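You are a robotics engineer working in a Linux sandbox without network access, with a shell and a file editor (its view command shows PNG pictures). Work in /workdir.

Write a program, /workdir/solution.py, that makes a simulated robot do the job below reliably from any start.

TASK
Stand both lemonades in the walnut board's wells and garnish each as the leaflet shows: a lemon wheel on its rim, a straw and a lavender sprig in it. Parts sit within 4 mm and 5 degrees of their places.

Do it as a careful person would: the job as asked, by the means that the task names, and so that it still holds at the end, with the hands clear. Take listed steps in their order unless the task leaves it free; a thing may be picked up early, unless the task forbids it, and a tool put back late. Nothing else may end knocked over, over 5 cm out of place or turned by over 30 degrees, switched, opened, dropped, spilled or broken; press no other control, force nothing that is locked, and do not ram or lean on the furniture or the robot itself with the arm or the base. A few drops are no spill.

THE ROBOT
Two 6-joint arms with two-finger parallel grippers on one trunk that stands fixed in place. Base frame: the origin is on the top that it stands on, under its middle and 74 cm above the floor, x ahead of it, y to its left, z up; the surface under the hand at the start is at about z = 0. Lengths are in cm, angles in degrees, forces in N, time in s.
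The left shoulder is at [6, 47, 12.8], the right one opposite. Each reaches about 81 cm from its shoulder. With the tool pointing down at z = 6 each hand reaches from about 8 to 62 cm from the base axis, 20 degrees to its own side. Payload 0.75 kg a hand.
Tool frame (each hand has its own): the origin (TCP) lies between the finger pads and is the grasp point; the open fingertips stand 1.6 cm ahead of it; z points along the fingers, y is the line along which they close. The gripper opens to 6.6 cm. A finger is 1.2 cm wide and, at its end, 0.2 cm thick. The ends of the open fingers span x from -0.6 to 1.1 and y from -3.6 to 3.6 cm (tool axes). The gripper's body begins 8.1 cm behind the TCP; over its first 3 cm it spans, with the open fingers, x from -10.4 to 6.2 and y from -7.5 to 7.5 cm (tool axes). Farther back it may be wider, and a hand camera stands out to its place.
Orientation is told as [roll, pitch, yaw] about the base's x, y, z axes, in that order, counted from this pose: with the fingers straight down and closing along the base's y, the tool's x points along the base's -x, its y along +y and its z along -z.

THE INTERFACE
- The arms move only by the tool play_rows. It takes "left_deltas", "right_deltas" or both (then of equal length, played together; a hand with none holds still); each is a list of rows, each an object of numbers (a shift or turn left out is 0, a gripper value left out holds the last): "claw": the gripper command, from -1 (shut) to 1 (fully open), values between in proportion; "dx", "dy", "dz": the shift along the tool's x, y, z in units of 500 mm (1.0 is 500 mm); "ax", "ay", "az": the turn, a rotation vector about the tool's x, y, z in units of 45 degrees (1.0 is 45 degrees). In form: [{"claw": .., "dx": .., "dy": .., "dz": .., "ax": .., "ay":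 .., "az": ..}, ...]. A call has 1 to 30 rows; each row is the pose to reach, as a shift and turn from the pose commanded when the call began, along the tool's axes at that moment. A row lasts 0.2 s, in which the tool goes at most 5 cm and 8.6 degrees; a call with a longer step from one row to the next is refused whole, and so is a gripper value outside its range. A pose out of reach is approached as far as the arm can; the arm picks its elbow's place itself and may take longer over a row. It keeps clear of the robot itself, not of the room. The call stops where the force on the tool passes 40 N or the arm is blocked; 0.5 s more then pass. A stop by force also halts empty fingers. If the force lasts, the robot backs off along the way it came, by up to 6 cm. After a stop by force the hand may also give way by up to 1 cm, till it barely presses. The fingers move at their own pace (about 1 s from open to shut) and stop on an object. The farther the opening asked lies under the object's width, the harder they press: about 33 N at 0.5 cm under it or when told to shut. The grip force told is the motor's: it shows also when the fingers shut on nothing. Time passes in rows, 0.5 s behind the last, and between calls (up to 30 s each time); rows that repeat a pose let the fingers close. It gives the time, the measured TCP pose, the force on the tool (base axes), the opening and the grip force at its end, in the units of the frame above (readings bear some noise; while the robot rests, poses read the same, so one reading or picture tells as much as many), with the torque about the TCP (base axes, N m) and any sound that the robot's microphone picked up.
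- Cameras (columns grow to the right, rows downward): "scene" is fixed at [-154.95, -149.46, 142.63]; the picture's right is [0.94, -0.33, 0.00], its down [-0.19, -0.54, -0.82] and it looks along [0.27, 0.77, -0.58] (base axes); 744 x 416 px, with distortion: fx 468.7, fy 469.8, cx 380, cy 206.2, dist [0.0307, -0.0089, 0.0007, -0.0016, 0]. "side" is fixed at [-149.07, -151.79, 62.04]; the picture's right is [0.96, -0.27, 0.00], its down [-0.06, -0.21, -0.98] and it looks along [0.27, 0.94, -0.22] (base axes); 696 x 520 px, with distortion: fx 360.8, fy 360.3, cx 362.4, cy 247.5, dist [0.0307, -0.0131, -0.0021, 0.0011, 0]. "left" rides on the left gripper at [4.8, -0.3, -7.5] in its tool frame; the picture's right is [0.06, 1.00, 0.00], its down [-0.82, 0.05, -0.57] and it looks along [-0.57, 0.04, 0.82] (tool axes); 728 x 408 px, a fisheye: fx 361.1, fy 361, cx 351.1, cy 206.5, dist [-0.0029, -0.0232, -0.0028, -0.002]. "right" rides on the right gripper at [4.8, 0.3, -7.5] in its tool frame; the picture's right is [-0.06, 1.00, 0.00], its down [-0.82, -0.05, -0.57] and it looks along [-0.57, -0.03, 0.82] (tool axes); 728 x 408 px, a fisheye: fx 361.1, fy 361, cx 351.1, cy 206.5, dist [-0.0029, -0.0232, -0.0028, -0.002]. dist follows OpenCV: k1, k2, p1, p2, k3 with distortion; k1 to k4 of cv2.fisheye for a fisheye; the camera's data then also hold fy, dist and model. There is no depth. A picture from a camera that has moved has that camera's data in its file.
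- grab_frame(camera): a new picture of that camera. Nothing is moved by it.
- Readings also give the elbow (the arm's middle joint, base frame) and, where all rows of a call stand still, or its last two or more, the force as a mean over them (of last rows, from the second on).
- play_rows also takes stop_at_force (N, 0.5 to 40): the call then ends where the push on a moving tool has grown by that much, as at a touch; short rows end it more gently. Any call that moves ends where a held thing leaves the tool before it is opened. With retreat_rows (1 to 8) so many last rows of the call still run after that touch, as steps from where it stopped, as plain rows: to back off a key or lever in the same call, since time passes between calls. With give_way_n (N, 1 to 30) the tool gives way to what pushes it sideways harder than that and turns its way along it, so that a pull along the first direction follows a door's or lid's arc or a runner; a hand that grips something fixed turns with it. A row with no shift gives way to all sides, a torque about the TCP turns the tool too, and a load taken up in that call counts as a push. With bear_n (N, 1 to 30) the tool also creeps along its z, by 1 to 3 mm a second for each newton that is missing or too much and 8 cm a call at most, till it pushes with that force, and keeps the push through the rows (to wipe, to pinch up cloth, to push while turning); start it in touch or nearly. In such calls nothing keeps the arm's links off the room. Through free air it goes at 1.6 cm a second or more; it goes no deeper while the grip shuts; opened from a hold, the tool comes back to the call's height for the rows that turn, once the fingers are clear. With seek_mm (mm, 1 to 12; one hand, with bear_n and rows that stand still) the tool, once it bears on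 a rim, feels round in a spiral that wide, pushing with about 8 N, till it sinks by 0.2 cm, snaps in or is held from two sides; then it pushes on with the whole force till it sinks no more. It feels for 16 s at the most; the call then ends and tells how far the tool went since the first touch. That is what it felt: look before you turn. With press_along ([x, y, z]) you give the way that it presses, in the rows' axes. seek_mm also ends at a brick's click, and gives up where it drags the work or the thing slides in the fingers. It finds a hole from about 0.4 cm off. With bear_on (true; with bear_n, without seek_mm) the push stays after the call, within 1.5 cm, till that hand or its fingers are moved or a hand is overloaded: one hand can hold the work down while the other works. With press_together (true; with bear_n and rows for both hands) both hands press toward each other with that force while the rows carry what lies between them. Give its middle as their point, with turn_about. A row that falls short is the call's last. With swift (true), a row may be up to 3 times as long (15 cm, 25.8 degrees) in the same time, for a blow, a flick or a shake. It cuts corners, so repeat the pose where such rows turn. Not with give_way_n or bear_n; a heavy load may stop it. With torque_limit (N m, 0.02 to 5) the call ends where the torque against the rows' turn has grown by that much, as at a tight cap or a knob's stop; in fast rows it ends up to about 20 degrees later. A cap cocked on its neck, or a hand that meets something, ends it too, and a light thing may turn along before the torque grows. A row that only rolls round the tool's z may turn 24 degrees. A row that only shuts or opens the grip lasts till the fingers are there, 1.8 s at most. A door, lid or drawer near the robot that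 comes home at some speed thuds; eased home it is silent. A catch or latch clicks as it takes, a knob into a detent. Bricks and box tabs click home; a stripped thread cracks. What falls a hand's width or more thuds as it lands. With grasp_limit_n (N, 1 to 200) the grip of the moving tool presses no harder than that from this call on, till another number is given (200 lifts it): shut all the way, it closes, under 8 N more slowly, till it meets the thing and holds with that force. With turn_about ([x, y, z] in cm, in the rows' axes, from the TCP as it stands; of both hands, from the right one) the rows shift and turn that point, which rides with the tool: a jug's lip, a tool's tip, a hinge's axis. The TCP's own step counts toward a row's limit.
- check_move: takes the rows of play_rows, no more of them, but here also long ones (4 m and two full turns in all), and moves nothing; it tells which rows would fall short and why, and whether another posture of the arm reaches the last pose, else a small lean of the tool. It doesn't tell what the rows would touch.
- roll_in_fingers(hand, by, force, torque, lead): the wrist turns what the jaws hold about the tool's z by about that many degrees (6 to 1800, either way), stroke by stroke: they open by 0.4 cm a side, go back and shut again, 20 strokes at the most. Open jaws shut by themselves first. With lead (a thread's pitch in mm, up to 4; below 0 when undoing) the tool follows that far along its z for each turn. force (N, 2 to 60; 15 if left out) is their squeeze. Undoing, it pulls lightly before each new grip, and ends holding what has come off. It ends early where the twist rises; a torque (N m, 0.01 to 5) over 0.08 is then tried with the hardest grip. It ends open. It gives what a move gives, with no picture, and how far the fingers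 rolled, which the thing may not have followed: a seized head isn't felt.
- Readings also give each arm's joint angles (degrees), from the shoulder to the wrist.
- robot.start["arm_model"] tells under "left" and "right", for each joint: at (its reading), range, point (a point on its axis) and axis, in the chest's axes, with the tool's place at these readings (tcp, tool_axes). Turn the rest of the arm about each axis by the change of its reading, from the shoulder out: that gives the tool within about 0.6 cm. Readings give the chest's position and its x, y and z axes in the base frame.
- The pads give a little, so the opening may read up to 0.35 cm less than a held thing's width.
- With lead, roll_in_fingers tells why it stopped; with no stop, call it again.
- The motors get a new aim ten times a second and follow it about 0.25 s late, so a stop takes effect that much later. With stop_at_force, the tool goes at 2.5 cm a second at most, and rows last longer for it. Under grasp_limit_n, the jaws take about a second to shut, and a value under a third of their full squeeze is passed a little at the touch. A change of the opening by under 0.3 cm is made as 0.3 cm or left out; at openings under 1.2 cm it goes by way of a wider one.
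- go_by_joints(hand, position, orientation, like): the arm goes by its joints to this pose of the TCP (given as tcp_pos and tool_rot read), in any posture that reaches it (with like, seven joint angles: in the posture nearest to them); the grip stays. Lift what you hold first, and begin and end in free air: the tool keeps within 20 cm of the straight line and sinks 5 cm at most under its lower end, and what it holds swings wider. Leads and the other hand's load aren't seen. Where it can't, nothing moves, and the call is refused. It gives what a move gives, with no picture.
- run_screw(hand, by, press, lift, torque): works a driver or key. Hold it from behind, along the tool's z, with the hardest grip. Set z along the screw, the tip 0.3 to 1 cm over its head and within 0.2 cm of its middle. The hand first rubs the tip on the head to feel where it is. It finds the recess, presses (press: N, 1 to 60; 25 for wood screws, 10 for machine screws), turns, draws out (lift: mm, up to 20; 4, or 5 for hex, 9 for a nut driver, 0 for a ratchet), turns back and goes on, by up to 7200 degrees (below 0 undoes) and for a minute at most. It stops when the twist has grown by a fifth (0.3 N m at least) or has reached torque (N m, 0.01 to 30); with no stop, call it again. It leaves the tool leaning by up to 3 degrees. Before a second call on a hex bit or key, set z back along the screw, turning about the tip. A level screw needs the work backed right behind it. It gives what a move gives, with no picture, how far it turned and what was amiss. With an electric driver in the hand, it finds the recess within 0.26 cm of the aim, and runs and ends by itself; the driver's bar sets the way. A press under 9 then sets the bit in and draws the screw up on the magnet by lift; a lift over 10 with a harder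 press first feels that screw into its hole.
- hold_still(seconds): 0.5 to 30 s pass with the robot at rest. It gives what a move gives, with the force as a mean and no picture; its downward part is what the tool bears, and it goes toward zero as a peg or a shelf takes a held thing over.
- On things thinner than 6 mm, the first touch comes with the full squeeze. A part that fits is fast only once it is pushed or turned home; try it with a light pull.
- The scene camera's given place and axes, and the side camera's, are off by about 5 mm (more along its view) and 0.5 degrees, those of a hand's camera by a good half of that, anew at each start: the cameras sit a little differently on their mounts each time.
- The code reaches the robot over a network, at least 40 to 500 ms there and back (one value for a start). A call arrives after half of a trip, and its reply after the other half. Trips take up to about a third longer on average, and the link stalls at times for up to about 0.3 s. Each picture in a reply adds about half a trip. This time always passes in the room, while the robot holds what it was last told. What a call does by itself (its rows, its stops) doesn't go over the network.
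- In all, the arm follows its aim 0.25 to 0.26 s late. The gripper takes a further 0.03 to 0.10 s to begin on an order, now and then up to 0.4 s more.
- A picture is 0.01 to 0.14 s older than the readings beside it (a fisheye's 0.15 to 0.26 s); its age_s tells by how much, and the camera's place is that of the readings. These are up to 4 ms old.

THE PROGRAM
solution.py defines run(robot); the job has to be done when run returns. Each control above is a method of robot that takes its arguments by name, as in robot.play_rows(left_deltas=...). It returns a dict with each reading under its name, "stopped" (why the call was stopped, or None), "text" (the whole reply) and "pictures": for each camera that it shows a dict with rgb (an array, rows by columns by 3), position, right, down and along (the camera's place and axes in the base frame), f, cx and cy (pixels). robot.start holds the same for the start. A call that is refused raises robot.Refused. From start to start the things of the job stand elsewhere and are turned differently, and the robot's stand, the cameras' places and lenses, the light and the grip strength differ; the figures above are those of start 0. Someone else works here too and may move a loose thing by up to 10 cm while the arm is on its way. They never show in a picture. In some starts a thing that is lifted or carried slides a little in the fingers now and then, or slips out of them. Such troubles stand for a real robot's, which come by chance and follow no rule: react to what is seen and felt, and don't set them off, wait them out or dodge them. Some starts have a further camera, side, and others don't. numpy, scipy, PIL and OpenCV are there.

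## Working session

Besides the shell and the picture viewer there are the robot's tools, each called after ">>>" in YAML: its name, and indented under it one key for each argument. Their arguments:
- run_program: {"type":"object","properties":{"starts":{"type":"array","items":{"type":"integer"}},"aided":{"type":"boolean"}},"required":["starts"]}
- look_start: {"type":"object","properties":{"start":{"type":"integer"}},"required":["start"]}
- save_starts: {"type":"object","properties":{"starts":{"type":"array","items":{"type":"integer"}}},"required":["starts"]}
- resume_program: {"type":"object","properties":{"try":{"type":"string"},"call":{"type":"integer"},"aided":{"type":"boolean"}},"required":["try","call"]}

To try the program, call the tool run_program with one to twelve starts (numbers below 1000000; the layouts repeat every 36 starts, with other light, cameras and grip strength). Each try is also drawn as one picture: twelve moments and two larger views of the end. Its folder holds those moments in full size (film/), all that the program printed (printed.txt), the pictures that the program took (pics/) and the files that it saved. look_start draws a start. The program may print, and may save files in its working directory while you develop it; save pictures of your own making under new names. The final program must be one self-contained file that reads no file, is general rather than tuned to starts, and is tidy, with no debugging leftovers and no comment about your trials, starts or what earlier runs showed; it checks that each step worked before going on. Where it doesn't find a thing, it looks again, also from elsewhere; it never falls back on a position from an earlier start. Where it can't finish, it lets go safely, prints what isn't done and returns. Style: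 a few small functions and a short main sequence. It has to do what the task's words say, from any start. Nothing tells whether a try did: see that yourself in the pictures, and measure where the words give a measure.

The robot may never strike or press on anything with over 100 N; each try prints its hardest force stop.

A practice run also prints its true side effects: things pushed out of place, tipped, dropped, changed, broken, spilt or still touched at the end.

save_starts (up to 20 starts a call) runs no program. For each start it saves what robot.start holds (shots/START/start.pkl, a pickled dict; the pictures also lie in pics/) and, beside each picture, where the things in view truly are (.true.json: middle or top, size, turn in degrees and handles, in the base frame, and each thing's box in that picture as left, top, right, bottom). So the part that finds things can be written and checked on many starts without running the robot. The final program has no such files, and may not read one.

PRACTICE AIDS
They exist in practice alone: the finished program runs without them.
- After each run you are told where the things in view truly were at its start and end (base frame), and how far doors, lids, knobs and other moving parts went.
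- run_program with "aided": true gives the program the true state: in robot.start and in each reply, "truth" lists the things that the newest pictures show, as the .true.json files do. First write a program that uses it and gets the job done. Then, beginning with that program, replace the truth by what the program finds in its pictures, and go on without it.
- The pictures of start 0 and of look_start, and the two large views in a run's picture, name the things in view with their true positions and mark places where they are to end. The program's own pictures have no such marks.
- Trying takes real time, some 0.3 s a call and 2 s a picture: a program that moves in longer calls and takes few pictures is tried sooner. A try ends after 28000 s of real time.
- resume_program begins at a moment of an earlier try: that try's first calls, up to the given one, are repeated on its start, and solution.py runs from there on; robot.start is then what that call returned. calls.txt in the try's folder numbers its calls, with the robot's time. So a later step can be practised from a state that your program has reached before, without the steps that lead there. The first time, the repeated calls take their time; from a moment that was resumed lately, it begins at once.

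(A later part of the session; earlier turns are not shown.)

```bash
cd /workdir && sed -n 861,1320p solution.py
```

```text
    view = View(picture, (np.zeros(3), np.eye(3)), arm.given_mount, OPEN)
    view.free[:] = 1
    fit = measure([view], [Fingers(np.zeros(3), np.eye(3))], [spread(0.25, 0.3), FIXED], (0.6, 0.3, 0.15, 0.07, 0.04))
    if fit.hits.sum() > 0.6 * fit.shown.sum():
        arm.mount = fit.views[0].p, fit.views[0].R


def sight_board(view, guesses):
    """Measure a view's camera against the board; None if the board is near none of the guesses.

    Gives the guess, and a function that tells how badly a camera pose and a board go with the picture.
    """
    fits = [measure([view], [guess], [spread(2, 3), FIXED], (2, 1.2, 0.6, 0.3, 0.2)) for guess in guesses]
    fit = max(fits, key=lambda fit: fit.hits.sum() ** 2 / (fit.shown.sum() + 1), default=None)
    if not fit or fit.hits.sum() < max(70, 0.6 * fit.shown.sum()):
        return None
    seen, guess = fit.views[0], fit.things[0]
    eye, axes, lever = seen.p, seen.R, seen.tool[0] - seen.p
    whiten = np.linalg.inv(np.linalg.cholesky(fit.covariance[:6, :6] + np.diag(spread(0.1, 0.2) ** 2)))

    def misfit(p, R, board):
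        D = guess.R @ board.R.T @ R @ axes.T
        return whiten @ np.r_[guess.place(board.local(p)) - eye + D @ lever - lever, turned_by(D)]

    return guess, misfit


def calibrate(arms, sightings, board):
    """Fit both arms' calibrations and the board's pose to all sightings (arm, readings, misfit) of the board."""
    def board_at(x):
        return board.moved(np.r_[x[:2], 0, 0, 0, x[2]])

    def misfits(x):
        rows = [x[3:] / np.tile(CALIBRATION_SPREAD, len(arms))]
        for arm, q, misfit in sightings:
            calibration = x[3:].reshape(-1, 12)[arms.index(arm)]
            (p, R), (eye, axes) = arm.true_tool(q, calibration), arm.true_mount(calibration)
            row = misfit(p + R @ eye, R @ axes, board_at(x))
            rows.append(row / (1 + row @ row / 40) ** 0.25)
        return np.concatenate(rows)

    x = least_squares(misfits, np.concatenate([np.zeros(3)] + [arm.calibration for arm in arms]), max_nfev=12).x
    for arm, calibration in zip(arms, x[3:].reshape(-1, 12)):
        arm.calibration = calibration
    return board_at(x)


# ---------------------------------------------------------------- planning
# An obstacle is a set of upright cylinders, one a row: [x, y, radius, bottom, top].

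TABLE = np.array([[0, 0, 300, -50, 0.0]])
MAST = np.array([[0, 0, 5.2, 0, 12]] + [[2.8 - 0.35 * z, 0, 3.2, z, z + 4] for z in range(12, 70, 4)])
ARM_BASES = np.array([[x, y, radius, 0, top] for x, radius, top in ((6, 8, 17.0), (-7, 8, 9)) for y in (47, -47)])
LEAFLET_ZONE = np.array([[131 + 0.7 * z, 0, 100, 0, z + 3] for z in range(0, 25, 4)])
UNSURVEYED = np.array([[0, 0, 300, 0, 23.0]])
EFFORT = np.array([1, 1, 1, 0.15, 0.15, 0.15])  # weights of a pose's parts in the length of a way
RANDOM = np.random.default_rng(1)


def as_obstacle(centres, radii):
    centres, radii = centres.reshape(-1, 3), np.broadcast_to(radii, centres.shape[:-1]).ravel()
    return np.c_[centres[:, :2], radii, centres[:, 2] - radii, centres[:, 2] + radii]


def distance_to(obstacle, points, far=8.0):
    """How far each point is from an obstacle, up to far; below 0 inside it."""
    flat, (ox, oy, radius, bottom, top) = points.reshape(-1, 3), obstacle.T
    low, high = np.min([ox - radius, oy - radius, bottom], 1) - far, np.max([ox + radius, oy + radius, top], 1) + far
    near = np.flatnonzero(np.all([(flat[:, i] > low[i]) & (flat[:, i] < high[i]) for i in range(3)], 0))
    x, y, z = flat[near].T.astype(np.float32, order="C")
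    least, distances = np.full(len(near), far, np.float32), np.full(len(flat), far, np.float32)
    for ox, oy, radius, bottom, top in obstacle.tolist():
        side, over = np.sqrt((x - ox) ** 2 + (y - oy) ** 2) - radius, np.maximum(bottom - z, z - top)
        corner = np.sqrt(np.maximum(side, 0) ** 2 + np.maximum(over, 0) ** 2)
        least = np.minimum(least, corner + np.minimum(np.maximum(side, over), 0))
    distances[near] = least
    return distances.reshape(points.shape[:-1])


def clearance(arm, poses, obstacles, opened=0):
    """How far the arm stays from each obstacle (last axis) at some poses."""
    centres, radii = arm.balls(poses, opened)
    return np.stack([np.min(distance_to(obstacle, centres) - radii, -1) for obstacle in obstacles], -1)


def joint_room(arm, poses):
    """Degrees to the nearest joint limit, or to having the wrist right over the shoulder."""
    q = arm.joints(poses)
    lean = q[..., 1] + (q[..., 2] + KINK) / 2
    return np.minimum(np.minimum(q - JOINT_LOW, JOINT_HIGH - q).min(-1), 3 * (lean - 12))


def effort(a, b):
    return np.linalg.norm((a - b) * EFFORT, axis=-1)


def routes(arm, goal, obstacles):
    """Corners of clear ways to the goal, ever more roundabout. A load leans no more on the way than at its ends."""
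    start = arm.pose
    ends = clearance(arm, np.array([start, goal]), obstacles)
    room = min(0, *joint_room(arm, np.array([start, goal]))) - 1.5

    def cost(paths, shyness=0.15):
        run = np.pad(np.cumsum(effort(paths[:, 1:], paths[:, :-1]), 1), ((0, 0), (1, 0)))[..., None]
        needed, wished = (np.minimum(ends[0] + k * run, ends[1] + k * (run[:, -1:] - run)) for k in (0.15, shyness))
        clear = clearance(arm, paths, obstacles)
        strain = np.maximum(room - joint_room(arm, paths), 0).max(1)
        strain += np.abs(np.diff(arm.joints(paths), axis=1)).max((1, 2)) > 90
        tight = np.maximum(np.minimum(wished, 3) - clear, 0).max(2)
        safe = (strain == 0) & np.all(clear > np.minimum(needed - 0.25, 1.2), (1, 2))
        return run[:, -1, 0] + 30 * tight.max(1) ** 2 + 60 * np.mean(tight, 1) + 20 * strain + 100 * ~safe, safe

    price, safe = cost(polyline([start, goal], 1, 3)[None])
    if safe[0] and price[0] < effort(start, goal) + 3:
        yield [goal]
    stray = np.array([6, 6, 5, 25, 10, 8]) * ([1, 1, 1, 1, 0, 0] if arm.held else 1)
    for boldness, shyness in ((1, 0.15), (1.5, 0.4), (2, 0.8)):
        lifted = np.linspace(start, goal, 3) + np.multiply.outer([0, 4, 8, 13, 18], [0, 0, 1, 0, 0, 0])[:, None]
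        elite = np.vstack([lifted, np.linspace(start, goal, 5)[None, 1:4]])
        for scale in np.geomspace(boldness, 0.12, 9):
            noise = RANDOM.normal(size=(100, 3, 6)) * (RANDOM.random((100, 3, 1)) < 0.6)
            vias = np.vstack([elite, elite[RANDOM.integers(len(elite), size=100)] + noise * stray * scale])
            corners = np.concatenate([np.tile(start, (len(vias), 1, 1)), vias, np.tile(goal, (len(vias), 1, 1))], 1)
            paths = np.linspace(corners[:, :-1], corners[:, 1:], 8, endpoint=False, axis=2).reshape(len(vias), -1, 6)
            elite = vias[np.argsort(cost(np.concatenate([paths, corners[:, -1:]], 1), shyness)[0])[:10]]
        for vias in elite:
            if cost(polyline([start, *vias, goal], 0.8, 3)[None])[1][0]:
                yield [*vias, goal]
                break


def travel(arm, goals, obstacles):
    """Go to the first of some goals to which there is a clear way, and tell which it was.

    A goal is a pose, or a pose followed by others that the arm must be able to go on to from there.
    """
    for i, (goal, *beyond) in enumerate(map(np.atleast_2d, goals)):
        for corners in routes(arm, goal, obstacles):
            if arm.can_follow(corners + beyond):
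                arm.move(*corners, step=arm.held.PACE if arm.held else 3.0)
                return i
    raise Trouble(f"the {arm.hand} arm has no clear way to where it is needed")


def travel_to_best(arm, poses, scores, obstacles):
    best = np.argsort(-scores)[[rank for rank in (0, 1, 2, 4, 8, 16, 32, 64, 128) if rank < len(scores)]]
    return best[travel(arm, poses[best], obstacles)]


def run_up(arm, near, goal, obstacles):
    """A clear pose about a near one, from which all joints have to slide to the goal, so that none sticks short."""
    poses = near + np.array([[0, 0, up, yaw, 0, 0] for up in (0, 1) for yaw in (-6, -3, 0, 3, 6)])
    sliding = np.min(np.abs(arm.joints(poses) - arm.joints(goal)) / FRICTION, 1)
    tight = np.maximum(1.5 - clearance(arm, poses, obstacles), 0).sum(1) + (joint_room(arm, poses) < 0)
    return poses[np.argmax(sliding - 10 * tight)]


def vantages(arm, points, distance, obstacles, screens, count=20000):
    """The present pose and random ones, if clear, from which the hand's camera looks toward some points.

    Gives the poses, the camera's places, and which of the points each one shows.
    """
    eye = View(arm.picture, (np.zeros(3), np.eye(3)), arm.true_mount(), arm.gap)
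    angles = RANDOM.uniform(-1, 1, (count, 3)) * [175, 50, 60] + [-65 * SIDE[arm.hand], 15, 0]
    rays = eye.rays(RANDOM.uniform([0.25, 0.1], [0.75, 0.8], (count, 2)) * eye.size)
    target = eye.p + rays * RANDOM.uniform(*distance, (count, 1))
    offsets = np.einsum("nij,nj->ni", axes_of(np.pad(angles, ((0, 0), (3, 0)))), target)
    poses = np.vstack([arm.pose, np.c_[points.mean(0) - offsets, angles]])
    poses = poses[joint_room(arm, poses) > 2]
    poses = poses[clearance(arm, poses, obstacles).min(-1) > 2.5]
    pixels = eye.pixels((points - poses[:, None, :3]) @ axes_of(poses))
    seen = eye.holds(pixels, 14) & eye.shows(pixels)
    keep = np.argsort(-seen.sum(1), kind="stable")[:900]
    poses, seen = poses[keep], seen[keep]
    eyes = poses[:, :3] + axes_of(poses) @ eye.p
    sights = np.linspace(eyes[:, None], points + 4 * unit(eyes[:, None] - points), 16)
    for screen in screens:
        seen &= distance_to(screen, sights, 0.1).min(0) > 0
    if not seen.any():
        raise Trouble(f"the {arm.hand} hand has nowhere to look from")
    return poses, eyes, seen


# ---------------------------------------------------------------- the work place

LEFT_WELL, RIGHT_WELL = 0, 1
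REGIONS = {"left": ((-14, -12), (46, 48)), "right": ((-14, -48), (48, 12))}  # where each hand's things may stand


def name_of(kind, well):
    return f"the {('left', 'right')[well]} {kind.NAME}"


class Cell:
    """Both arms and all that is known about the things on the table."""

    def __init__(self, robot):
        self.arms = {hand: Arm(robot, hand) for hand in SIDE}
        self.board, self.stock, self.stands = None, [], []
        self.placed, self.verdicts, self.setbacks = {}, {}, Counter()  # by kind and well

    def other(self, arm):
        return next(other for other in self.arms.values() if other is not arm)

    def screens(self, arm, *ignored):
        """What may stand in the line of sight of an arm's camera."""
        other, things = self.other(arm), [self.board, *self.stock, *self.placed.values()]
        balls = [other.balls(other.pose)] + [thing.balls() for thing in things if thing and thing not in ignored]
        return [MAST, *self.stands, *(as_obstacle(*each) for each in balls)]

    def obstacles(self, arm, *ignored):
        return [ARM_BASES, TABLE, LEAFLET_ZONE, *self.screens(arm, *ignored)]

    def park(self, arm):
        """Take a hand up and to its own side."""
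        side = SIDE[arm.hand]
        x, y, yaw, pitch = (27, 25, -40, arm.upright_pitch) if arm.held else (19, 38, -50, 10)
        goals = [np.array([x, y * side, z, yaw * side, pitch, 0.0]) for z in (33, 38)]
        if effort(arm.pose, goals[0]) > 2:
            travel(arm, goals, self.obstacles(arm))

    def rise(self, arm):
        """Take a hand straight up over all things, as far as that goes."""
        goals = [shifted(arm.pose, max(33 - arm.pose[2], 0) * (Z + share * arm.homeward)) for share in (0, 0.3, 0.6)]
        try:
            travel(arm, [goal for goal in goals if joint_room(arm, goal) > 0], self.obstacles(arm))
        except Trouble:
            self.park(arm)

    def sound(self, *kinds):
        """The parts of some kinds that are known to be in place, by kind and well."""
        return {key: self.placed[key] for key in product(kinds, (LEFT_WELL, RIGHT_WELL)) if self.verdicts.get(key)}

    def unjudged(self, part):
        return part in self.placed and part not in self.verdicts

    def disturb(self, well, kinds=(Straw, Sprig)):
        """Work at a glass may have upset its garnish."""
        for kind in kinds:
            self.verdicts.pop((kind, well), None)

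    def forget(self, thing):
        self.stock = [other for other in self.stock if other is not thing]
        self.placed = {key: other for key, other in self.placed.items() if other is not thing}

    def note(self, thing):
        """Remember a thing that has left the fingers. Tells if that was at a place of its kind."""
        kind = type(thing)
        for well in (LEFT_WELL, RIGHT_WELL):
            if (kind, well) not in self.placed and (kind is Glass or (Glass, well) in self.placed):
                seat = self.seat(kind, well)
                off = thing.place(0 * Z) - seat.place(0 * Z)
                if np.hypot(*off[:2]) < 2.5:
                    self.placed[kind, well] = thing if off[2] < 0.5 else thing.moved(np.r_[-off[2] * Z, 0, 0, 0])
                    self.disturb(well)
                    return True
        self.stock.append(thing)
        return False

    def offset(self, well, parts):
        """A shift given as (outward, back, up) at a well."""
        return (np.array(parts) * [np.sign(Board.WELLS[well, 0]), -1, 1]) @ self.board.R.T

    def by_wheel(self, thing, well):
        """On which side of the wheel a stick in a glass leans: 1 at the back, -1 in front, 0 if it is not close to it."""
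        outward, back = self.offset(well, [X, Y]) @ (thing.place(Glass.HEIGHT * Z) - self.placed[Glass, well].p)
        return np.sign(back) * (isinstance(thing, Stick) and outward > 1 and abs(back) < 1.5)

    def way_out(self, thing, well):
        """Shifts that lift a thing for a well clear of where it is. A stick that leans by the wheel is eased off it."""
        axis = thing.R[:, 2]
        if (type(thing), well) not in self.placed:
            return [thing.LIFT * axis]
        side = self.by_wheel(thing, well)
        aside = self.offset(well, (-0.45 * abs(side), 0.45 * side, 0))
        return [aside + 2.5 * axis, aside + thing.STAGES[:, 2].max() * axis]

    def seat(self, kind, well):
        """A thing of a kind in its place. Garnish is to suit both the well and the glass, which has some play in it."""
        middle = self.board.place(Board.WELLS[well])
        if kind is not Glass:
            play = (self.placed[Glass, well].place(0 * Z) - middle) @ self.board.R
            middle += self.board.R @ (play * [1 if kind is Wheel else 0.5, 0.5, 0])
        foot, R = np.r_[middle[:2], Board.FLOOR] + self.offset(well, kind.SEAT), self.board.R
        if kind is Sprig:
            straw = self.placed[Straw, well] if self.verdicts.get((Straw, well)) else self.seat(Straw, well)
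            top, back = straw.place(Straw.LENGTH * Z), self.offset(well, Y)
            foot = foot - max(Sprig.SPAN - (top - foot) @ back, 0) * back
            reach = top - foot
            R = swing(Z, unit(reach - Sprig.TOUCH * unit(reach * [1, 1, 0]))) @ about(Z, bearing(reach) + 90)
        return kind(foot + kind.GRIP * R[:, 2], R)


def first_sighting(cell, arm):
    """Look for the board from one high place after another."""
    side = SIDE[arm.hand]
    for pose in ([19, 26, 31, -88, -5, 0], [24, 22, 30, -80, -8, 0], [15, 24, 31, -95, -5, 0], [16, 34, 34, -85, 0, 0]):
        travel(arm, [np.array(pose, float) * [1, side, 1, side, 1, 1]], cell.obstacles(arm) + [UNSURVEYED])
        view = arm.look()
        sighting = sight_board(view, spot_board(view))
        if sighting:
            return view, sighting
    raise Trouble("the board is not to be seen")


def calibrate_arm(cell, arm, sightings, count=9):
    """Photograph the board from postures that differ as much as can be, and fit the arm's errors to that."""
    view, sighting = first_sighting(cell, arm)
    views = []
    for _ in range(2 * count):
        views.append(view)
        if sighting:
            sightings.append((arm, view.q, sighting[1]))
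            fit_mount(arm, views)
            cell.board = calibrate(list(cell.arms.values()), sightings, cell.board or sighting[0])
        if sum(owner is arm for owner, _, _ in sightings) >= count:
            return views
        obstacles = cell.obstacles(arm) + [UNSURVEYED]
        poses, _, seen = vantages(arm, cell.board.place(Board.MARKS), (36, 52), obstacles, cell.screens(arm))
        novelty = np.linalg.norm((arm.joints(poses)[:, None] - [v.q for v in views]) * [2, 1.5, 1, 1, 1, 0.4], axis=-1)
        travel_to_best(arm, poses, novelty.min(1) - 0.3 * effort(arm.pose, poses) + 100 * seen.sum(1), obstacles)
        view = arm.look()
        sighting = sight_board(view, [cell.board] + spot_board(view, 1))
    raise Trouble("the board was seen too seldom to calibrate the arm")


def get_ready(cell):
    """Calibrate both arms and find the things."""
    for arm in cell.arms.values():
        cell.park(arm)
    sightings, taken = [], []
    for arm in cell.arms.values():
        taken += [(arm, view.picture, view.q, view.gap) for view in calibrate_arm(cell, arm, sightings)]
        cell.park(arm)
    views = [arm.view_of(*shot) for arm, *shot in taken]
    for arm in cell.arms.values():
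        survey(cell, arm, views)
        cell.park(arm)


def look_round(cell, arm, views):
    """Take a picture, from above all things, of that part of the arm's side which the views show least."""
    cells = grid(*REGIONS[arm.hand], 5)[1:-1, 1:-1].reshape(-1, 2)
    points = np.c_[cells, RANDOM.uniform(5, 20, len(cells))]
    count = sum(view.shows(view.pixels(points)) * (np.linalg.norm(points - view.p, axis=1) < 50) for view in views)
    obstacles = cell.obstacles(arm) + [UNSURVEYED]
    poses, eyes, seen = vantages(arm, points, (25, 45), obstacles, [], 8000)
    fresh = np.min([np.linalg.norm(eyes - view.p, axis=1) for view in views] + [np.full(len(eyes), 15)], 0)
    travel_to_best(arm, poses, (seen / (1 + count) ** 2).sum(1) * fresh / (60 + effort(arm.pose, poses)), obstacles)
    return arm.look()


def find_stock(cell, kind, views):
    """The things of a kind that wait to be placed, as far as the views show them; and whether these are all."""
    known = [thing for thing in cell.placed.values() if type(thing) is kind]
    found = []
    for fit in spot(kind, views, *REGIONS[kind.HAND]):
        thing = fit.things[0]
        if quality(fit) > 0.3 and all(np.linalg.norm((thing.p - other.p)[:2]) > 3 for other in known + found):
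            found.append(thing)
    return found[:2 - len(known)], len(known + found) >= 2


def survey(cell, arm, views=()):
    """Find the things on an arm's side, with as many new pictures as it takes."""
    views, kinds = list(views), [kind for kind in KINDS if kind.HAND == arm.hand]
    for count in range(1, 11):
        views.append(look_round(cell, arm, views))
        if count >= 3:
            found, complete = zip(*(find_stock(cell, kind, views) for kind in kinds))
            if all(complete):
                break
    cell.stock = [thing for thing in cell.stock if thing.HAND != arm.hand] + sum(found, [])
    cell.stands += [thing.stand()[None] for thing in sum(found, [])]


def find_board(cell, arm):
    """Seek the board anew; what is in place on it goes along with it."""
    obstacles, old = cell.obstacles(arm) + [UNSURVEYED], cell.board
    poses, eyes, seen = vantages(arm, old.place(1.5 * Board.MARKS), (36, 52), obstacles, cell.screens(arm))
    travel_to_best(arm, poses, 30 * seen.sum(1) - angle_between(eyes - old.p, Z), obstacles)
    view = arm.look()
    fits = [measure([view], [guess], [STRAY, spread((2, 2, 0), (0, 0, 5))], (2, 1.2, 0.6, 0.3, 0.2))
            for guess in [old] + spot_board(view) if np.linalg.norm(guess.p - old.p) < 13]
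    fit = max(fits, key=lambda fit: fit.hits.sum())
    new = Board(fit.things[0].p, about(Z, wrap(bearing(fit.things[0].R[:, 0]), bearing(old.R[:, 0]), 180)))
    moved = np.abs(new.place(Board.WELLS) - old.place(Board.WELLS)).max()
    if fit.hits.sum() > 60 and quality(fit) > 0.35 and moved > 0.7:
        cell.board = new
        cell.placed = {key: thing.seen_from(old.p, old.R).carried(new.p, new.R) for key, thing in cell.placed.items()}


def search(cell, kind):
    """Look again for the board, and for the things on the side of some kind if none is in that hand."""
    arm = cell.arms[kind.HAND]
    seeker = cell.other(arm) if arm.held else arm
    cell.rise(seeker)
    find_board(cell, seeker)
    if not arm.held:
        survey(cell, arm)


# ---------------------------------------------------------------- measuring from near by

WATCHING = spread(0.35, 0.6)  # a view that the things in it correct
FAR = 1.5, 0.8, 0.4, 0.15, 0.08  # reaches for a thing that may be well off its pose


def look_at(cell, arm, things, count=2, keep_off=()):
    """Pictures of some things, from near by and from directions that differ; the newest first.

    Each has as its companion a picture by the other hand.
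    """
    marks = [thing.place(thing.marks()) for thing in things]
    obstacles = cell.obstacles(arm) + list(keep_off)
    poses, eyes, seen = vantages(arm, np.vstack(marks), (16, 36), obstacles, cell.screens(arm))
    shares = [part.mean(1) + 0.03 for part in np.split(seen, np.cumsum([len(points) for points in marks])[:-1], 1)]
    sights = eyes - np.vstack(marks).mean(0)
    worth = np.prod(shares, 0) / np.linalg.norm(sights, axis=1) / (1 + ((angle_between(sights, Z) - 62) / 30) ** 2)
    level = unit(sights * [1, 1, 0])
    apart = np.abs(np.cross(level[:, None], level)[..., 2])
    gain, chosen, views = np.max(worth * apart / (150 + effort(poses[:, None], poses)), 1), [], []
    for _ in range(count):
        chosen.append(travel_to_best(arm, poses, worth * gain / (150 + effort(arm.pose, poses)), obstacles))
        gain = apart[chosen].min(0)
        views.insert(0, arm.look())
        if cell.other(arm).held:
            views[0].companion = cell.other(arm).look()
    return views


def sight(views, thing, prior):
    """Measure a thing as the newest view has it, which comes first."""
    fit = measure(views, [thing], [FIXED] + [STRAY] * (len(views) - 1) + [prior], FAR)
    if quality(fit) < 0.17 or quality(fit, views=0) < 0.12:
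        raise Missing(f"the {thing.NAME} is not where it was")
    return fit.things[0]


def compare(cell, well, views, guesses, prior):
    """Measure a thing, from the best of some guesses, together with the board and what else is in place at a well."""
    keys = [key for key in cell.sound(*KINDS) if key[1] == well]
    others, watching = [cell.board] + [cell.placed[key] for key in keys], [WATCHING] * len(views)
    spreads = [FIXED] + [spread((0.2, 0.2, 0.05), 1.0 * (kind is Wheel)) for kind, _ in keys]
    if len(guesses) > 1:
        near = measure(views, others, watching + spreads).views
        fits = [measure(near, [guess], [FIXED] * len(views) + [prior], (1.2, 0.6, 0.3, 0.15)) for guess in guesses]
        guesses = max(fits, key=quality).things
    fits = [measure(views, guesses + others, watching + [prior] + spreads, reaches) for reaches in (FAR, FAR[2:])]
    fit = max(fits, key=lambda fit: fit.hits.sum())
    if quality(fit, 1) < 0.1 and quality(fit, min(len(others), 2)) < 0.15:
        raise Missing("the board is not where it was")
    if quality(fit) < 0.14:
        raise Trouble(f"the {guesses[0].NAME} is not clearly seen at its place")
    cell.placed.update((key, thing) for key, thing in zip(keys, fit.things[2:]) if key[0] is not Wheel)
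    return fit.things[0]


def drift(held, height, before, after):
    """How far a stick has moved at some height, across the fingers and along itself, between two pictures by that hand."""
```

```bash
cd /workdir && sed -n 1321,1772p solution.py
```

```text
    cells = grid((-1.5, -2), (1.5, 2), 0.01)
    points = held.place(height * Z) + cells[..., :1] * Y + cells[..., 1:] * held.R[:, 2]
    old, new = (view.at(held.HUE, view.pixels(view.tool[0] + points @ view.tool[1].T)) for view in (before, after))
    match = cv2.matchTemplate(np.float32(new), np.float32(old[40:-40, 80:-80]), cv2.TM_CCOEFF_NORMED)
    return (np.array(np.unravel_index(np.argmax(match), match.shape)) - (40, 80)) / 100


def crept(held, before, after):
    """How a stick sits in the fingers in one picture by that hand, given how it sits in another.

    It may slide along itself and swing about the grip. A swing toward the camera shows as a drift down its lower part.
    """
    top, low = (drift(held, height, before, after) for height in held.WATCHED)
    if max(abs(top[0]), abs(low[0])) > 0.08:
        raise Trouble(f"the {held.NAME} has turned in the fingers")
    aside, up = (low - top) * (np.abs(low - top) > held.BLUR)
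    ray, axis = held.place(held.WATCHED[1] * Z) - (before.p - before.tool[0]) @ before.tool[1], held.R[:, 2]
    swung = np.cross(aside * Y - up * ray / (ray @ axis), axis) / (held.GRIP - held.WATCHED[1])
    return held.moved(np.r_[top[1] * axis, np.degrees(swung)])


def plumb(cell, views, stick):
    """Measure a stick in the other hand finely. The straws that stand already show what is upright."""
    own, count, straws = views[0].companion, len(views), cell.sound(Straw)
    held = stick.seen_from(*own.tool)
    for view in views:
        then = crept(held, own, view.companion).carried(*view.companion.tool)
        view.lag = np.r_[then.p - stick.p, turned_by(then.R @ stick.R.T)]
    spreads = [spread(0.2, 1)] + [spread((0.2, 0.2, 0.1), 0)] * len(straws)
    things = [stick.bare(), *straws.values(), cell.board]
    fit = measure(views, things, [WATCHING] * count + spreads + [FIXED], (0.6, 0.4, 0.25, 0.12))
    fit = measure(fit.views, fit.things[:-1], [spread(0.1, 0.3)] * count + spreads, (0.3, 0.15, 0.08, 0.05))
    if np.sqrt(np.diag(fit.covariance)[6 * count + 3:][:2]).max() > 0.35:
        raise Trouble(f"the {stick.NAME} is not clearly seen beside its glass")
    cell.placed.update(zip(straws, fit.things[1:]))
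    return type(stick)(fit.things[0].p, fit.things[0].R)


def in_place(cell, thing, well):
    """Whether a measured thing is in its place. One that passed before the next part came gets the benefit of the doubt."""
    seat, middle = cell.seat(type(thing), well), thing.marks().mean(0)
    angle, doubt = angle_between(thing.R[:, 2], Z), 1
    if isinstance(thing, Wheel):
        twist = wrap(bearing(thing.R[:, 0]) - bearing(seat.R[:, 0]), 0, 180)
        angle = np.hypot(angle, 1.1 * twist)  # pictures understate a twist
        doubt = 1.5 if (Straw, well) in cell.placed else 1
    elif isinstance(thing, Straw) and angle < 2.5:
        doubt = 1.55 if (Sprig, well) in cell.placed else 1
    return angle < 4.8 and np.linalg.norm((thing.place(middle) - seat.place(middle)) @ seat.R / thing.LEEWAY) < doubt


def inspect(cell, well):
    """Measure the parts at a well that have no verdict, and give them one; a bad one only after a second look."""
    kinds = [kind for kind in KINDS if cell.unjudged((kind, well))]
    glass, views = cell.placed[Glass, well], []
    arm = max(cell.arms.values(), key=lambda arm: (not arm.held, np.linalg.norm(arm.tool[0] - glass.p)))
    toppled = [np.array([[*each.p[:2], 4, 14, 18], [*each.p[:2], 6.5, 18, 25]])
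               for (_, at), each in cell.sound(Glass).items() if (Straw, at) in cell.placed]
    for _ in range(2):
        things = [cell.board if Glass in kinds else glass] + [cell.placed[kind, well] for kind in kinds]
        views = look_at(cell, arm, things, 3, toppled) + (views or [cell.other(arm).look()])
        for kind, thing in zip(kinds, things[1:]):
            thing = cell.placed[kind, well] = compare(cell, well, views, [thing] + thing.slumped(glass), kind.LOOSE)
            cell.verdicts[kind, well] = in_place(cell, thing, well)
            if cell.verdicts[kind, well] and kind is not Wheel:
                seat, middle = cell.seat(kind, well), thing.marks().mean(0)
                off = (thing.place(middle) - seat.place(middle)) * [1, 1, 0]
                cell.placed[kind, well] = kind(seat.p + off, swing(thing.R[:, 2], seat.R[:, 2]) @ thing.R)
        kinds = [kind for kind in kinds if not cell.verdicts[kind, well]]
        if not kinds:
            return
    print(*(f"{name_of(kind, well)} is not in its place" for kind in kinds), sep="\n")


# ---------------------------------------------------------------- taking and setting things

PINCH = np.array([0.35, 0, 1.05])  # where the fingers hold a thing, in tool axes


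def hand_pose(arm, held, p, R):
    """The tool's pose at which a held thing has its grip point at p and the axes R."""
    axes = R @ held.R.T
    return pose_of(arm.hand, p - axes @ held.p, axes)


def stances(arm, held, thing, spins, way, obstacles, whim, costs=0):
    """From which sides the open hand can have hold of a thing, also at some shifts from there. A whim varies the choice.

    Gives a few that differ, the best first: how badly each goes, and the thing turned to suit.
    How near the hand may come to the first obstacle, the robot's own body, is left to the robot.
    """
    R = thing.R @ about(Z, spins)
    poses = hand_pose(arm, held, thing.p, R)
    sweep = np.array([backed(poses, back) for back in (0, 2, 5, 9)] +
                     [shifted(poses, by * [1, 1, share]) for by in way for share in (0.3, 0.6, 1)])
    clear, room = clearance(arm, sweep, obstacles, thing.WIDE).min(0), joint_room(arm, sweep).min(0)
    cost = costs + np.sum(np.maximum(3 - clear, 0) ** 2, -1) + 0.02 * np.maximum(15 - room, 0) ** 2
    cost += 1e-4 * np.sum(arm.joints(poses)[:, 3::2] ** 2, -1) + min(whim, 2) * RANDOM.random(len(cost))
    score = (clear[:, 1:].min(-1) > 0) * (room > 1) / (1 + cost)
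    best = [int(i) for _, _, i in peaks(score, np.c_[heading(spins)[:, :2], range(len(R))], 3, 0.5)]
    return [(cost[i], type(thing)(thing.p, R[i])) for i in best]


def settings(cell, arm, held, well, obstacles, whim=0):
    """The stances for setting a held thing at a well."""
    seat, way = cell.seat(type(held), well), cell.offset(well, held.STAGES)
    return stances(arm, held, seat, held.SIDES, way, obstacles, whim, held.COSTS)


def grasps_for(cell, arm, thing, well, obstacles):
    """Grasps for both taking a thing and setting it, the best first.

    Each has the thing turned to suit, and the thing in tool axes before (met) and after (held) the pads have righted it.
    """
    kind, grasps = type(thing), []
    way, whim = cell.way_out(thing, well), cell.setbacks[kind, well]
    for pitch in kind.PITCHES:
        held = kind(PINCH, axes_of(np.array([0, 0, 0, 0, pitch, 0.0])).T)
        for (second, _), tilt in product(settings(cell, arm, held, well, obstacles)[:1], kind.TILTS):
            met = kind(PINCH, held.R @ about(X, tilt))
            for first, turned in stances(arm, met, thing, kind.SPINS, way, obstacles, whim, kind.HARMS):
                cost = first + second + 0.05 * abs(pitch - kind.PITCHES[0]) + 0.15 * abs(tilt)
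                grasps.append(SimpleNamespace(cost=cost, turned=turned, met=met, held=held))
    return sorted(grasps, key=lambda grasp: grasp.cost)


def poise(arm, gap):
    """Shut the fingers to an opening, again from a wider one till it reads just so."""
    asked = gap
    for tries in range(8):
        if tries:
            arm.grip(RANDOM.uniform(2, 3))
        arm.grip(asked, asked, force=Thing.FORCE)
        if abs(arm.gap - gap) < 0.046 + 0.004 * tries:
            return
        asked = np.clip(asked + 0.3 * (gap - arm.gap), gap - 0.06, gap + 0.06)


def close_in(arm, met, thing, views, prior):
    """Bring the open fingers round a thing, measuring it anew on the way, and grip it."""
    for back in (4.5, 2, 0):
        views = [arm.look()] + views
        thing = sight(views, thing, prior)
        goal = backed(hand_pose(arm, met, thing.p, thing.R), back)
        arm.settle(goal, 0.25 if back else 0.1, tries=4)
        if np.linalg.norm(arm.tool[0] - goal[:3]) > 0.6:
            raise Trouble(f"something keeps the fingers from the {thing.NAME}")
    if isinstance(thing, Wheel):
        poise(arm, thing.POISE)
    arm.grip(thing.GAP, thing.GAP, force=thing.FORCE)
    if arm.squeeze < 1.2 or not 0.15 < arm.gap < thing.GAP + 0.95:
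        raise Missing(f"the fingers have missed the {thing.NAME}")
    return thing


def take(cell, arm, known, well, prior):
    """Look at a thing, grip it so that it can be set at a well, and lift it."""
    arm.grip(OPEN)
    views = look_at(cell, arm, [known])
    thing = sight(views, known, prior)
    arm.grip(thing.WIDE)
    grasps, lift = grasps_for(cell, arm, thing, well, cell.obstacles(arm, known)), cell.way_out(thing, well)[-1]
    poses = [hand_pose(arm, grasp.met, thing.p, grasp.turned.R) for grasp in grasps]
    ways = [[backed(pose, 9), *shifted(np.array([backed(pose, 9), pose, shifted(pose, lift)]), SIDE[arm.hand] * Y)]
            for pose in poses]
    grasp, start = grasps[travel(arm, ways, cell.obstacles(arm))], arm.pose
    arm.spin = grasp.turned.R.T @ thing.R
    try:
        thing = close_in(arm, grasp.met, grasp.turned, views, prior)
    except Trouble:
        arm.grip(thing.WIDE)
        arm.move(start, step=1)
        raise
    way = [shifted(arm.pose, by) for by in cell.way_out(thing, well)]
    cell.forget(known)
    arm.held, arm.origin = grasp.held, (way[-1], arm.pose)
    arm.move(*way, step=0.6)


def pick(cell, kind, well):
    """Take a thing for a well: the one that is there already, with either hand, else the handiest one in stock."""
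    if (kind, well) in cell.placed:
        options = [(arm, cell.placed[kind, well]) for arm in cell.arms.values()]
        prior = kind.LOOSE
        cell.setbacks[kind, well] += 1
        cell.verdicts.pop((kind, well), None)
        cell.disturb(well)
    else:
        options = [(cell.arms[kind.HAND], thing) for thing in cell.stock if type(thing) is kind]
        prior = kind.SPREAD
    if not options:
        raise Missing(f"no {kind.NAME} is to be seen")
    for arm, _ in options:
        cell.park(cell.other(arm))
    grasps = [grasps_for(cell, arm, thing, well, cell.obstacles(arm, thing)) for arm, thing in options]
    costs = [each[0].cost if each else np.inf for each in grasps]
    take(cell, *options[np.argmin(costs)], well, prior)


def let_go(cell, arm):
    """Open the fingers little by little, and draw them back."""
    thing, arm.held = arm.held.carried(*arm.tool), None
    cell.note(type(thing)(thing.p, thing.R @ arm.spin))
    arm.grip(*(arm.gap + 0.42 * np.arange(1, 4)), thing.WIDE)
    arm.move(backed(arm.pose, 8), step=0.8)
    arm.grip(OPEN)


def put_back(cell, arm):
    """Return a held thing to where it was taken from."""
    travel(arm, arm.origin[:1], cell.obstacles(arm))
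    arm.settle(arm.origin[0])
    arm.move(arm.origin[1], step=0.4)
    let_go(cell, arm)


def hinders(cell, sprig, well):
    """Whether a sprig in a glass is in the way of taking the straw there, or of standing it up."""
    straw = cell.placed.get((Straw, well), cell.seat(Straw, well))
    back = cell.offset(well, Y) @ (sprig.p - cell.placed[Glass, well].p)
    return back > -1 or np.linalg.norm((sprig.p - straw.p)[:2]) < 2.2


def lay_aside(cell, arm, well):
    """Lean the held sprig on the front of a glass's rim, where it leaves most room for the work on the straw."""
    straw, lift, plans = cell.placed.get((Straw, well), cell.seat(Straw, well)), Sprig.STAGES[:, 2].max() * Z, []
    for rest in cell.seat(Sprig, well).slumped(cell.placed[Glass, well]):
        if not hinders(cell, rest, well) and not cell.by_wheel(rest, well):
            rest = rest.slid(Sprig.DROP)
            for grasp in grasps_for(cell, arm, straw, well, cell.obstacles(arm, straw) + [as_obstacle(*rest.balls())])[:1]:
                plans += [(grasp.cost + cost, hand_pose(arm, arm.held, turned.p, turned.R))
                          for cost, turned in stances(arm, arm.held, rest, Sprig.SPINS, [lift], cell.obstacles(arm), 0)]
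    ways = [[shifted(pose, lift), pose] for _, pose in sorted(plans, key=lambda plan: plan[0])] + [arm.origin]
    arm.origin = ways[travel(arm, ways, cell.obstacles(arm))]
    put_back(cell, arm)


def watch(cell, arm, well, goal):
    """Measure how a glass or wheel sits in the fingers, against its place, with pictures by both hands."""
    thing = arm.held.carried(*arm.tool)
    way = np.vstack([np.linspace(arm.pose, goal, 4), [backed(goal, 8)]])
    base = cell.board if isinstance(thing, Glass) else cell.placed[Glass, well]
    views = look_at(cell, cell.other(arm), [thing, base], 2, [as_obstacle(*arm.balls(way, OPEN))])
    guesses = [arm.held.slid(-down).carried(*arm.tool) for down in thing.SLIDES]
    thing = compare(cell, well, views + [views[0].companion], guesses, thing.HELD)
    arm.held = thing.seen_from(*arm.tool)
    return thing


def fit_in(cell, arm, well, pose_at):
    """Lower a glass into its well, or a wheel onto its rim, stage by stage."""
    kind = type(arm.held)
    for stage in kind.STAGES[:-1]:
        arm.settle(pose_at(stage))
        watch(cell, arm, well, pose_at(0 * Z))
        arm.settle(pose_at(stage), 0.07)
    arm.settle(pose_at(kind.STAGES[-1]), 0.1, tries=3, step=0.5)
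    arm.move(pose_at(kind.DROP * Z), step=0.15)
    if not in_place(cell, watch(cell, arm, well, pose_at(0 * Z)), well):
        raise Trouble(f"the {kind.NAME} did not go into its place")


def risk_of(cell, arm, well):
    """Above 1, the held stick may not stay in its place if it is let go now."""
    stick, seat, ends = arm.held.carried(*arm.tool), cell.seat(type(arm.held), well), np.outer([0, Straw.LENGTH], Z)
    return stick.risk(*(stick.place(ends) - seat.place(ends) - stick.DROP * Z) @ seat.R)


def track(arm, before):
    """Allow for how the held stick has crept since a picture by that hand. Gives the picture to go by from now on."""
    after = arm.look()
    held = crept(arm.held, before, after)
    if np.abs(held.place(0 * Z) - arm.held.place(0 * Z)).max() < 0.05:
        return before
    arm.held = held
    return after


def reckon(arm, head, foot):
    """Take the held sprig's head and foot to be off by so much."""
    change = np.r_[head, np.degrees(np.cross(Z, head - foot) / Sprig.GRIP)]
    arm.held = arm.held.carried(*arm.tool).moved(change).seen_from(*arm.tool)


def stays(arm, seat):
    """Ease the fingers off a sprig, and tell whether to leave it so.

    If its head follows one of them, its foot is off the other way. It is then gripped again, unless it has slid
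    toward the fingertips, which would wedge it against the straw.
    """
    held, across, jaws, arm.held = arm.held, seat.R[:, 0], arm.tool[1][:, 1], None
    arm.grip(1.35)
    before = arm.look()
    arm.grip(1.75, 1.75)
    after = arm.look()
    moved = drift(held, held.GRIP - 2.2, before, after)[0] + (after.tool[0] - before.tool[0]) @ jaws
    slid, sunk = moved / (across @ jaws), (seat.p - held.carried(*arm.tool).p) * Z
    arm.held = held
    if abs(moved) < 0.08 or slid * across @ arm.tool[1][:, 2] > 0.04:
        return True
    arm.grip(held.GAP, held.GAP, force=held.FORCE)
    reckon(arm, sunk + slid * across - moved * jaws, sunk - 0.2 * np.sign(slid) * across)
    return False


def measure_held(cell, arm, well):
    """Measure a stick beside its glass, where all of it shows. Gives a picture of how it then sits in the fingers."""
    neighbours = [thing for (_, at), thing in cell.sound(Glass, Straw).items() if at == well]
    views = look_at(cell, cell.other(arm), [arm.held.carried(*arm.tool).bare(), *neighbours], 6)
    stick = compare(cell, well, views + [views[0].companion], [arm.held.carried(*arm.tool)], arm.held.HELD)
    arm.held = plumb(cell, views, stick).seen_from(*arm.tool)
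    cell.park(cell.other(arm))
    return views[0].companion


def stand_in(cell, arm, well, pose_at):
    """Hold a stick just above its glass's bottom. A sprig is set to err toward the side where it can be caught."""
    kind, (_, beside, high, over, low) = type(arm.held), arm.held.STAGES
    arm.settle(pose_at(beside), 0.2)
    before, seat = measure_held(cell, arm, well), cell.seat(kind, well)
    if kind is Sprig:
        wedging = seat.R[:, 0] * np.clip(4 * seat.R[:, 0] @ arm.tool[1][:, 2], -1, 1)
        reckon(arm, 0.06 * wedging, -0.11 * wedging)
    arm.move(pose_at(high), step=1.2)
    arm.settle(pose_at(over), 0.15, tries=3)
    arm.settle(pose_at(low), 0.15, tries=2, step=0.6)
    for tries in range(40):
        goal = pose_at(kind.DROP * Z)
        arm.move(run_up(arm, pose_at(low), goal, cell.obstacles(arm)), goal, step=0.7)
        if risk_of(cell, arm, well) < 1 + tries / 40:
            before = track(arm, before)
            if risk_of(cell, arm, well) < 1.4 + tries / 40:
                if kind is Straw or stays(arm, seat):
                    return
                before = arm.look()
    raise Trouble(f"the arm does not come to rest with the {kind.NAME} at its place")


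def place(cell, arm, well):
    """Bring the held thing to its place and let go of it there; if that goes amiss, lift it clear again."""
    def pose_at(stage, turned=None):
        seat, R = cell.seat(kind, well), (turned or chosen).R
        return hand_pose(arm, arm.held, seat.p + cell.offset(well, stage), swing(R[:, 2], seat.R[:, 2]) @ R)

    kind = type(arm.held)
    cell.park(cell.other(arm))
    obstacles = cell.obstacles(arm)
    sides = settings(cell, arm, arm.held, well, obstacles, cell.setbacks[kind, well])
    _, chosen = sides[travel(arm, [[pose_at(stage, turned) for stage in kind.STAGES] for _, turned in sides], obstacles)]
    clear = pose_at(kind.STAGES[:, 2].max() * Z)[2]
    try:
        (stand_in if issubclass(kind, Stick) else fit_in)(cell, arm, well, pose_at)
    except Slipped:
        raise
    except Trouble:
        cell.disturb(well)
        aside = shifted(arm.pose, cell.offset(well, kind.STAGES[-1]))
        arm.move(aside, np.r_[aside[:2], max(clear, aside[2]), aside[3:]], step=0.6)
        raise
    let_go(cell, arm)
    cell.disturb(1 - well)


# ---------------------------------------------------------------- the job

# In the leaflet's order; each arm serves the well that is farther from it first.
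PARTS = [(Glass, RIGHT_WELL), (Glass, LEFT_WELL), (Wheel, LEFT_WELL), (Wheel, RIGHT_WELL),
         (Straw, LEFT_WELL), (Straw, RIGHT_WELL), (Sprig, RIGHT_WELL), (Sprig, LEFT_WELL)]
SUPPORTS = {Wheel: Glass, Straw: Glass, Sprig: Straw}
PATIENCE = 12  # setbacks after which a part is left as it is


def advance(cell, kind, well):
    """Take the next step toward having one part in its place. A sprig has to make way for a straw that fell."""
    holder = next((arm for arm in cell.arms.values() if arm.held), None)
    load = holder and type(holder.held)
    if cell.unjudged((kind, well)):
        inspect(cell, well)
    elif load is kind and (load, well) not in cell.placed:
        place(cell, holder, well)
    elif load is Sprig and kind is Straw and (load, well) not in cell.placed:
        lay_aside(cell, holder, well)
    elif load:
        put_back(cell, holder)
    elif kind is Straw and (Sprig, well) in cell.placed and hinders(cell, cell.placed[Sprig, well], well):
        cell.setbacks[kind, well] += 1
        pick(cell, Sprig, well)
    else:
        pick(cell, kind, well)


def recover(cell, kind, trouble):
    """Find out how things stand after a step has failed."""
    if isinstance(trouble, Slipped):
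        arm, thing = trouble.arm, trouble.thing
        arm.grip(OPEN)
        arm.move(backed(arm.pose, 6), step=0.8)
        if not cell.note(thing):
            search(cell, type(thing))
    elif isinstance(trouble, Missing):
        search(cell, kind)


def open_parts(cell):
    """The parts that are not known to be in place and can still be worked on."""
    return [(kind, well) for kind, well in PARTS if not cell.verdicts.get((kind, well))
            and cell.setbacks[kind, well] < PATIENCE and (kind is Glass or cell.verdicts.get((SUPPORTS[kind], well)))]


def attempt(step, *arguments):
    """Take a step; gives what went wrong, if anything did."""
    try:
        step(*arguments)
    except Trouble as trouble:
        print(trouble)
        return trouble


def assemble(cell):
    """Work on the open parts in their order, but first look at those that have no verdict."""
    while open_parts(cell):
        kind, well = max(open_parts(cell), key=cell.unjudged)
        trouble = attempt(advance, cell, kind, well)
        if trouble:
            cell.setbacks[kind, well] += 1
            attempt(recover, cell, kind, trouble)


def review(cell):
    """Check the wheels of finished glasses again and mend what is amiss, until a round has needed no mending."""
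    setbacks = None
    while setbacks != cell.setbacks:
        setbacks = cell.setbacks.copy()
        for _, well in cell.sound(Sprig):
            cell.disturb(well, [Wheel])
        assemble(cell)


def run(robot):
    cell = Cell(robot)
    for arm in cell.arms.values():
        attempt(arm.move, shifted(arm.pose, 6 * arm.homeward + (30.5 - arm.pose[2]) * Z))
    if any(attempt(get_ready, cell) is None for _ in range(3)):
        assemble(cell)
        review(cell)
    for arm in cell.arms.values():
        if arm.held:
            attempt(put_back, cell, arm)
        attempt(cell.park, arm)
    for kind, well in PARTS:
        if not cell.verdicts.get((kind, well)):
            print(f"Not done: {name_of(kind, well)} is not seen in its place.")
```

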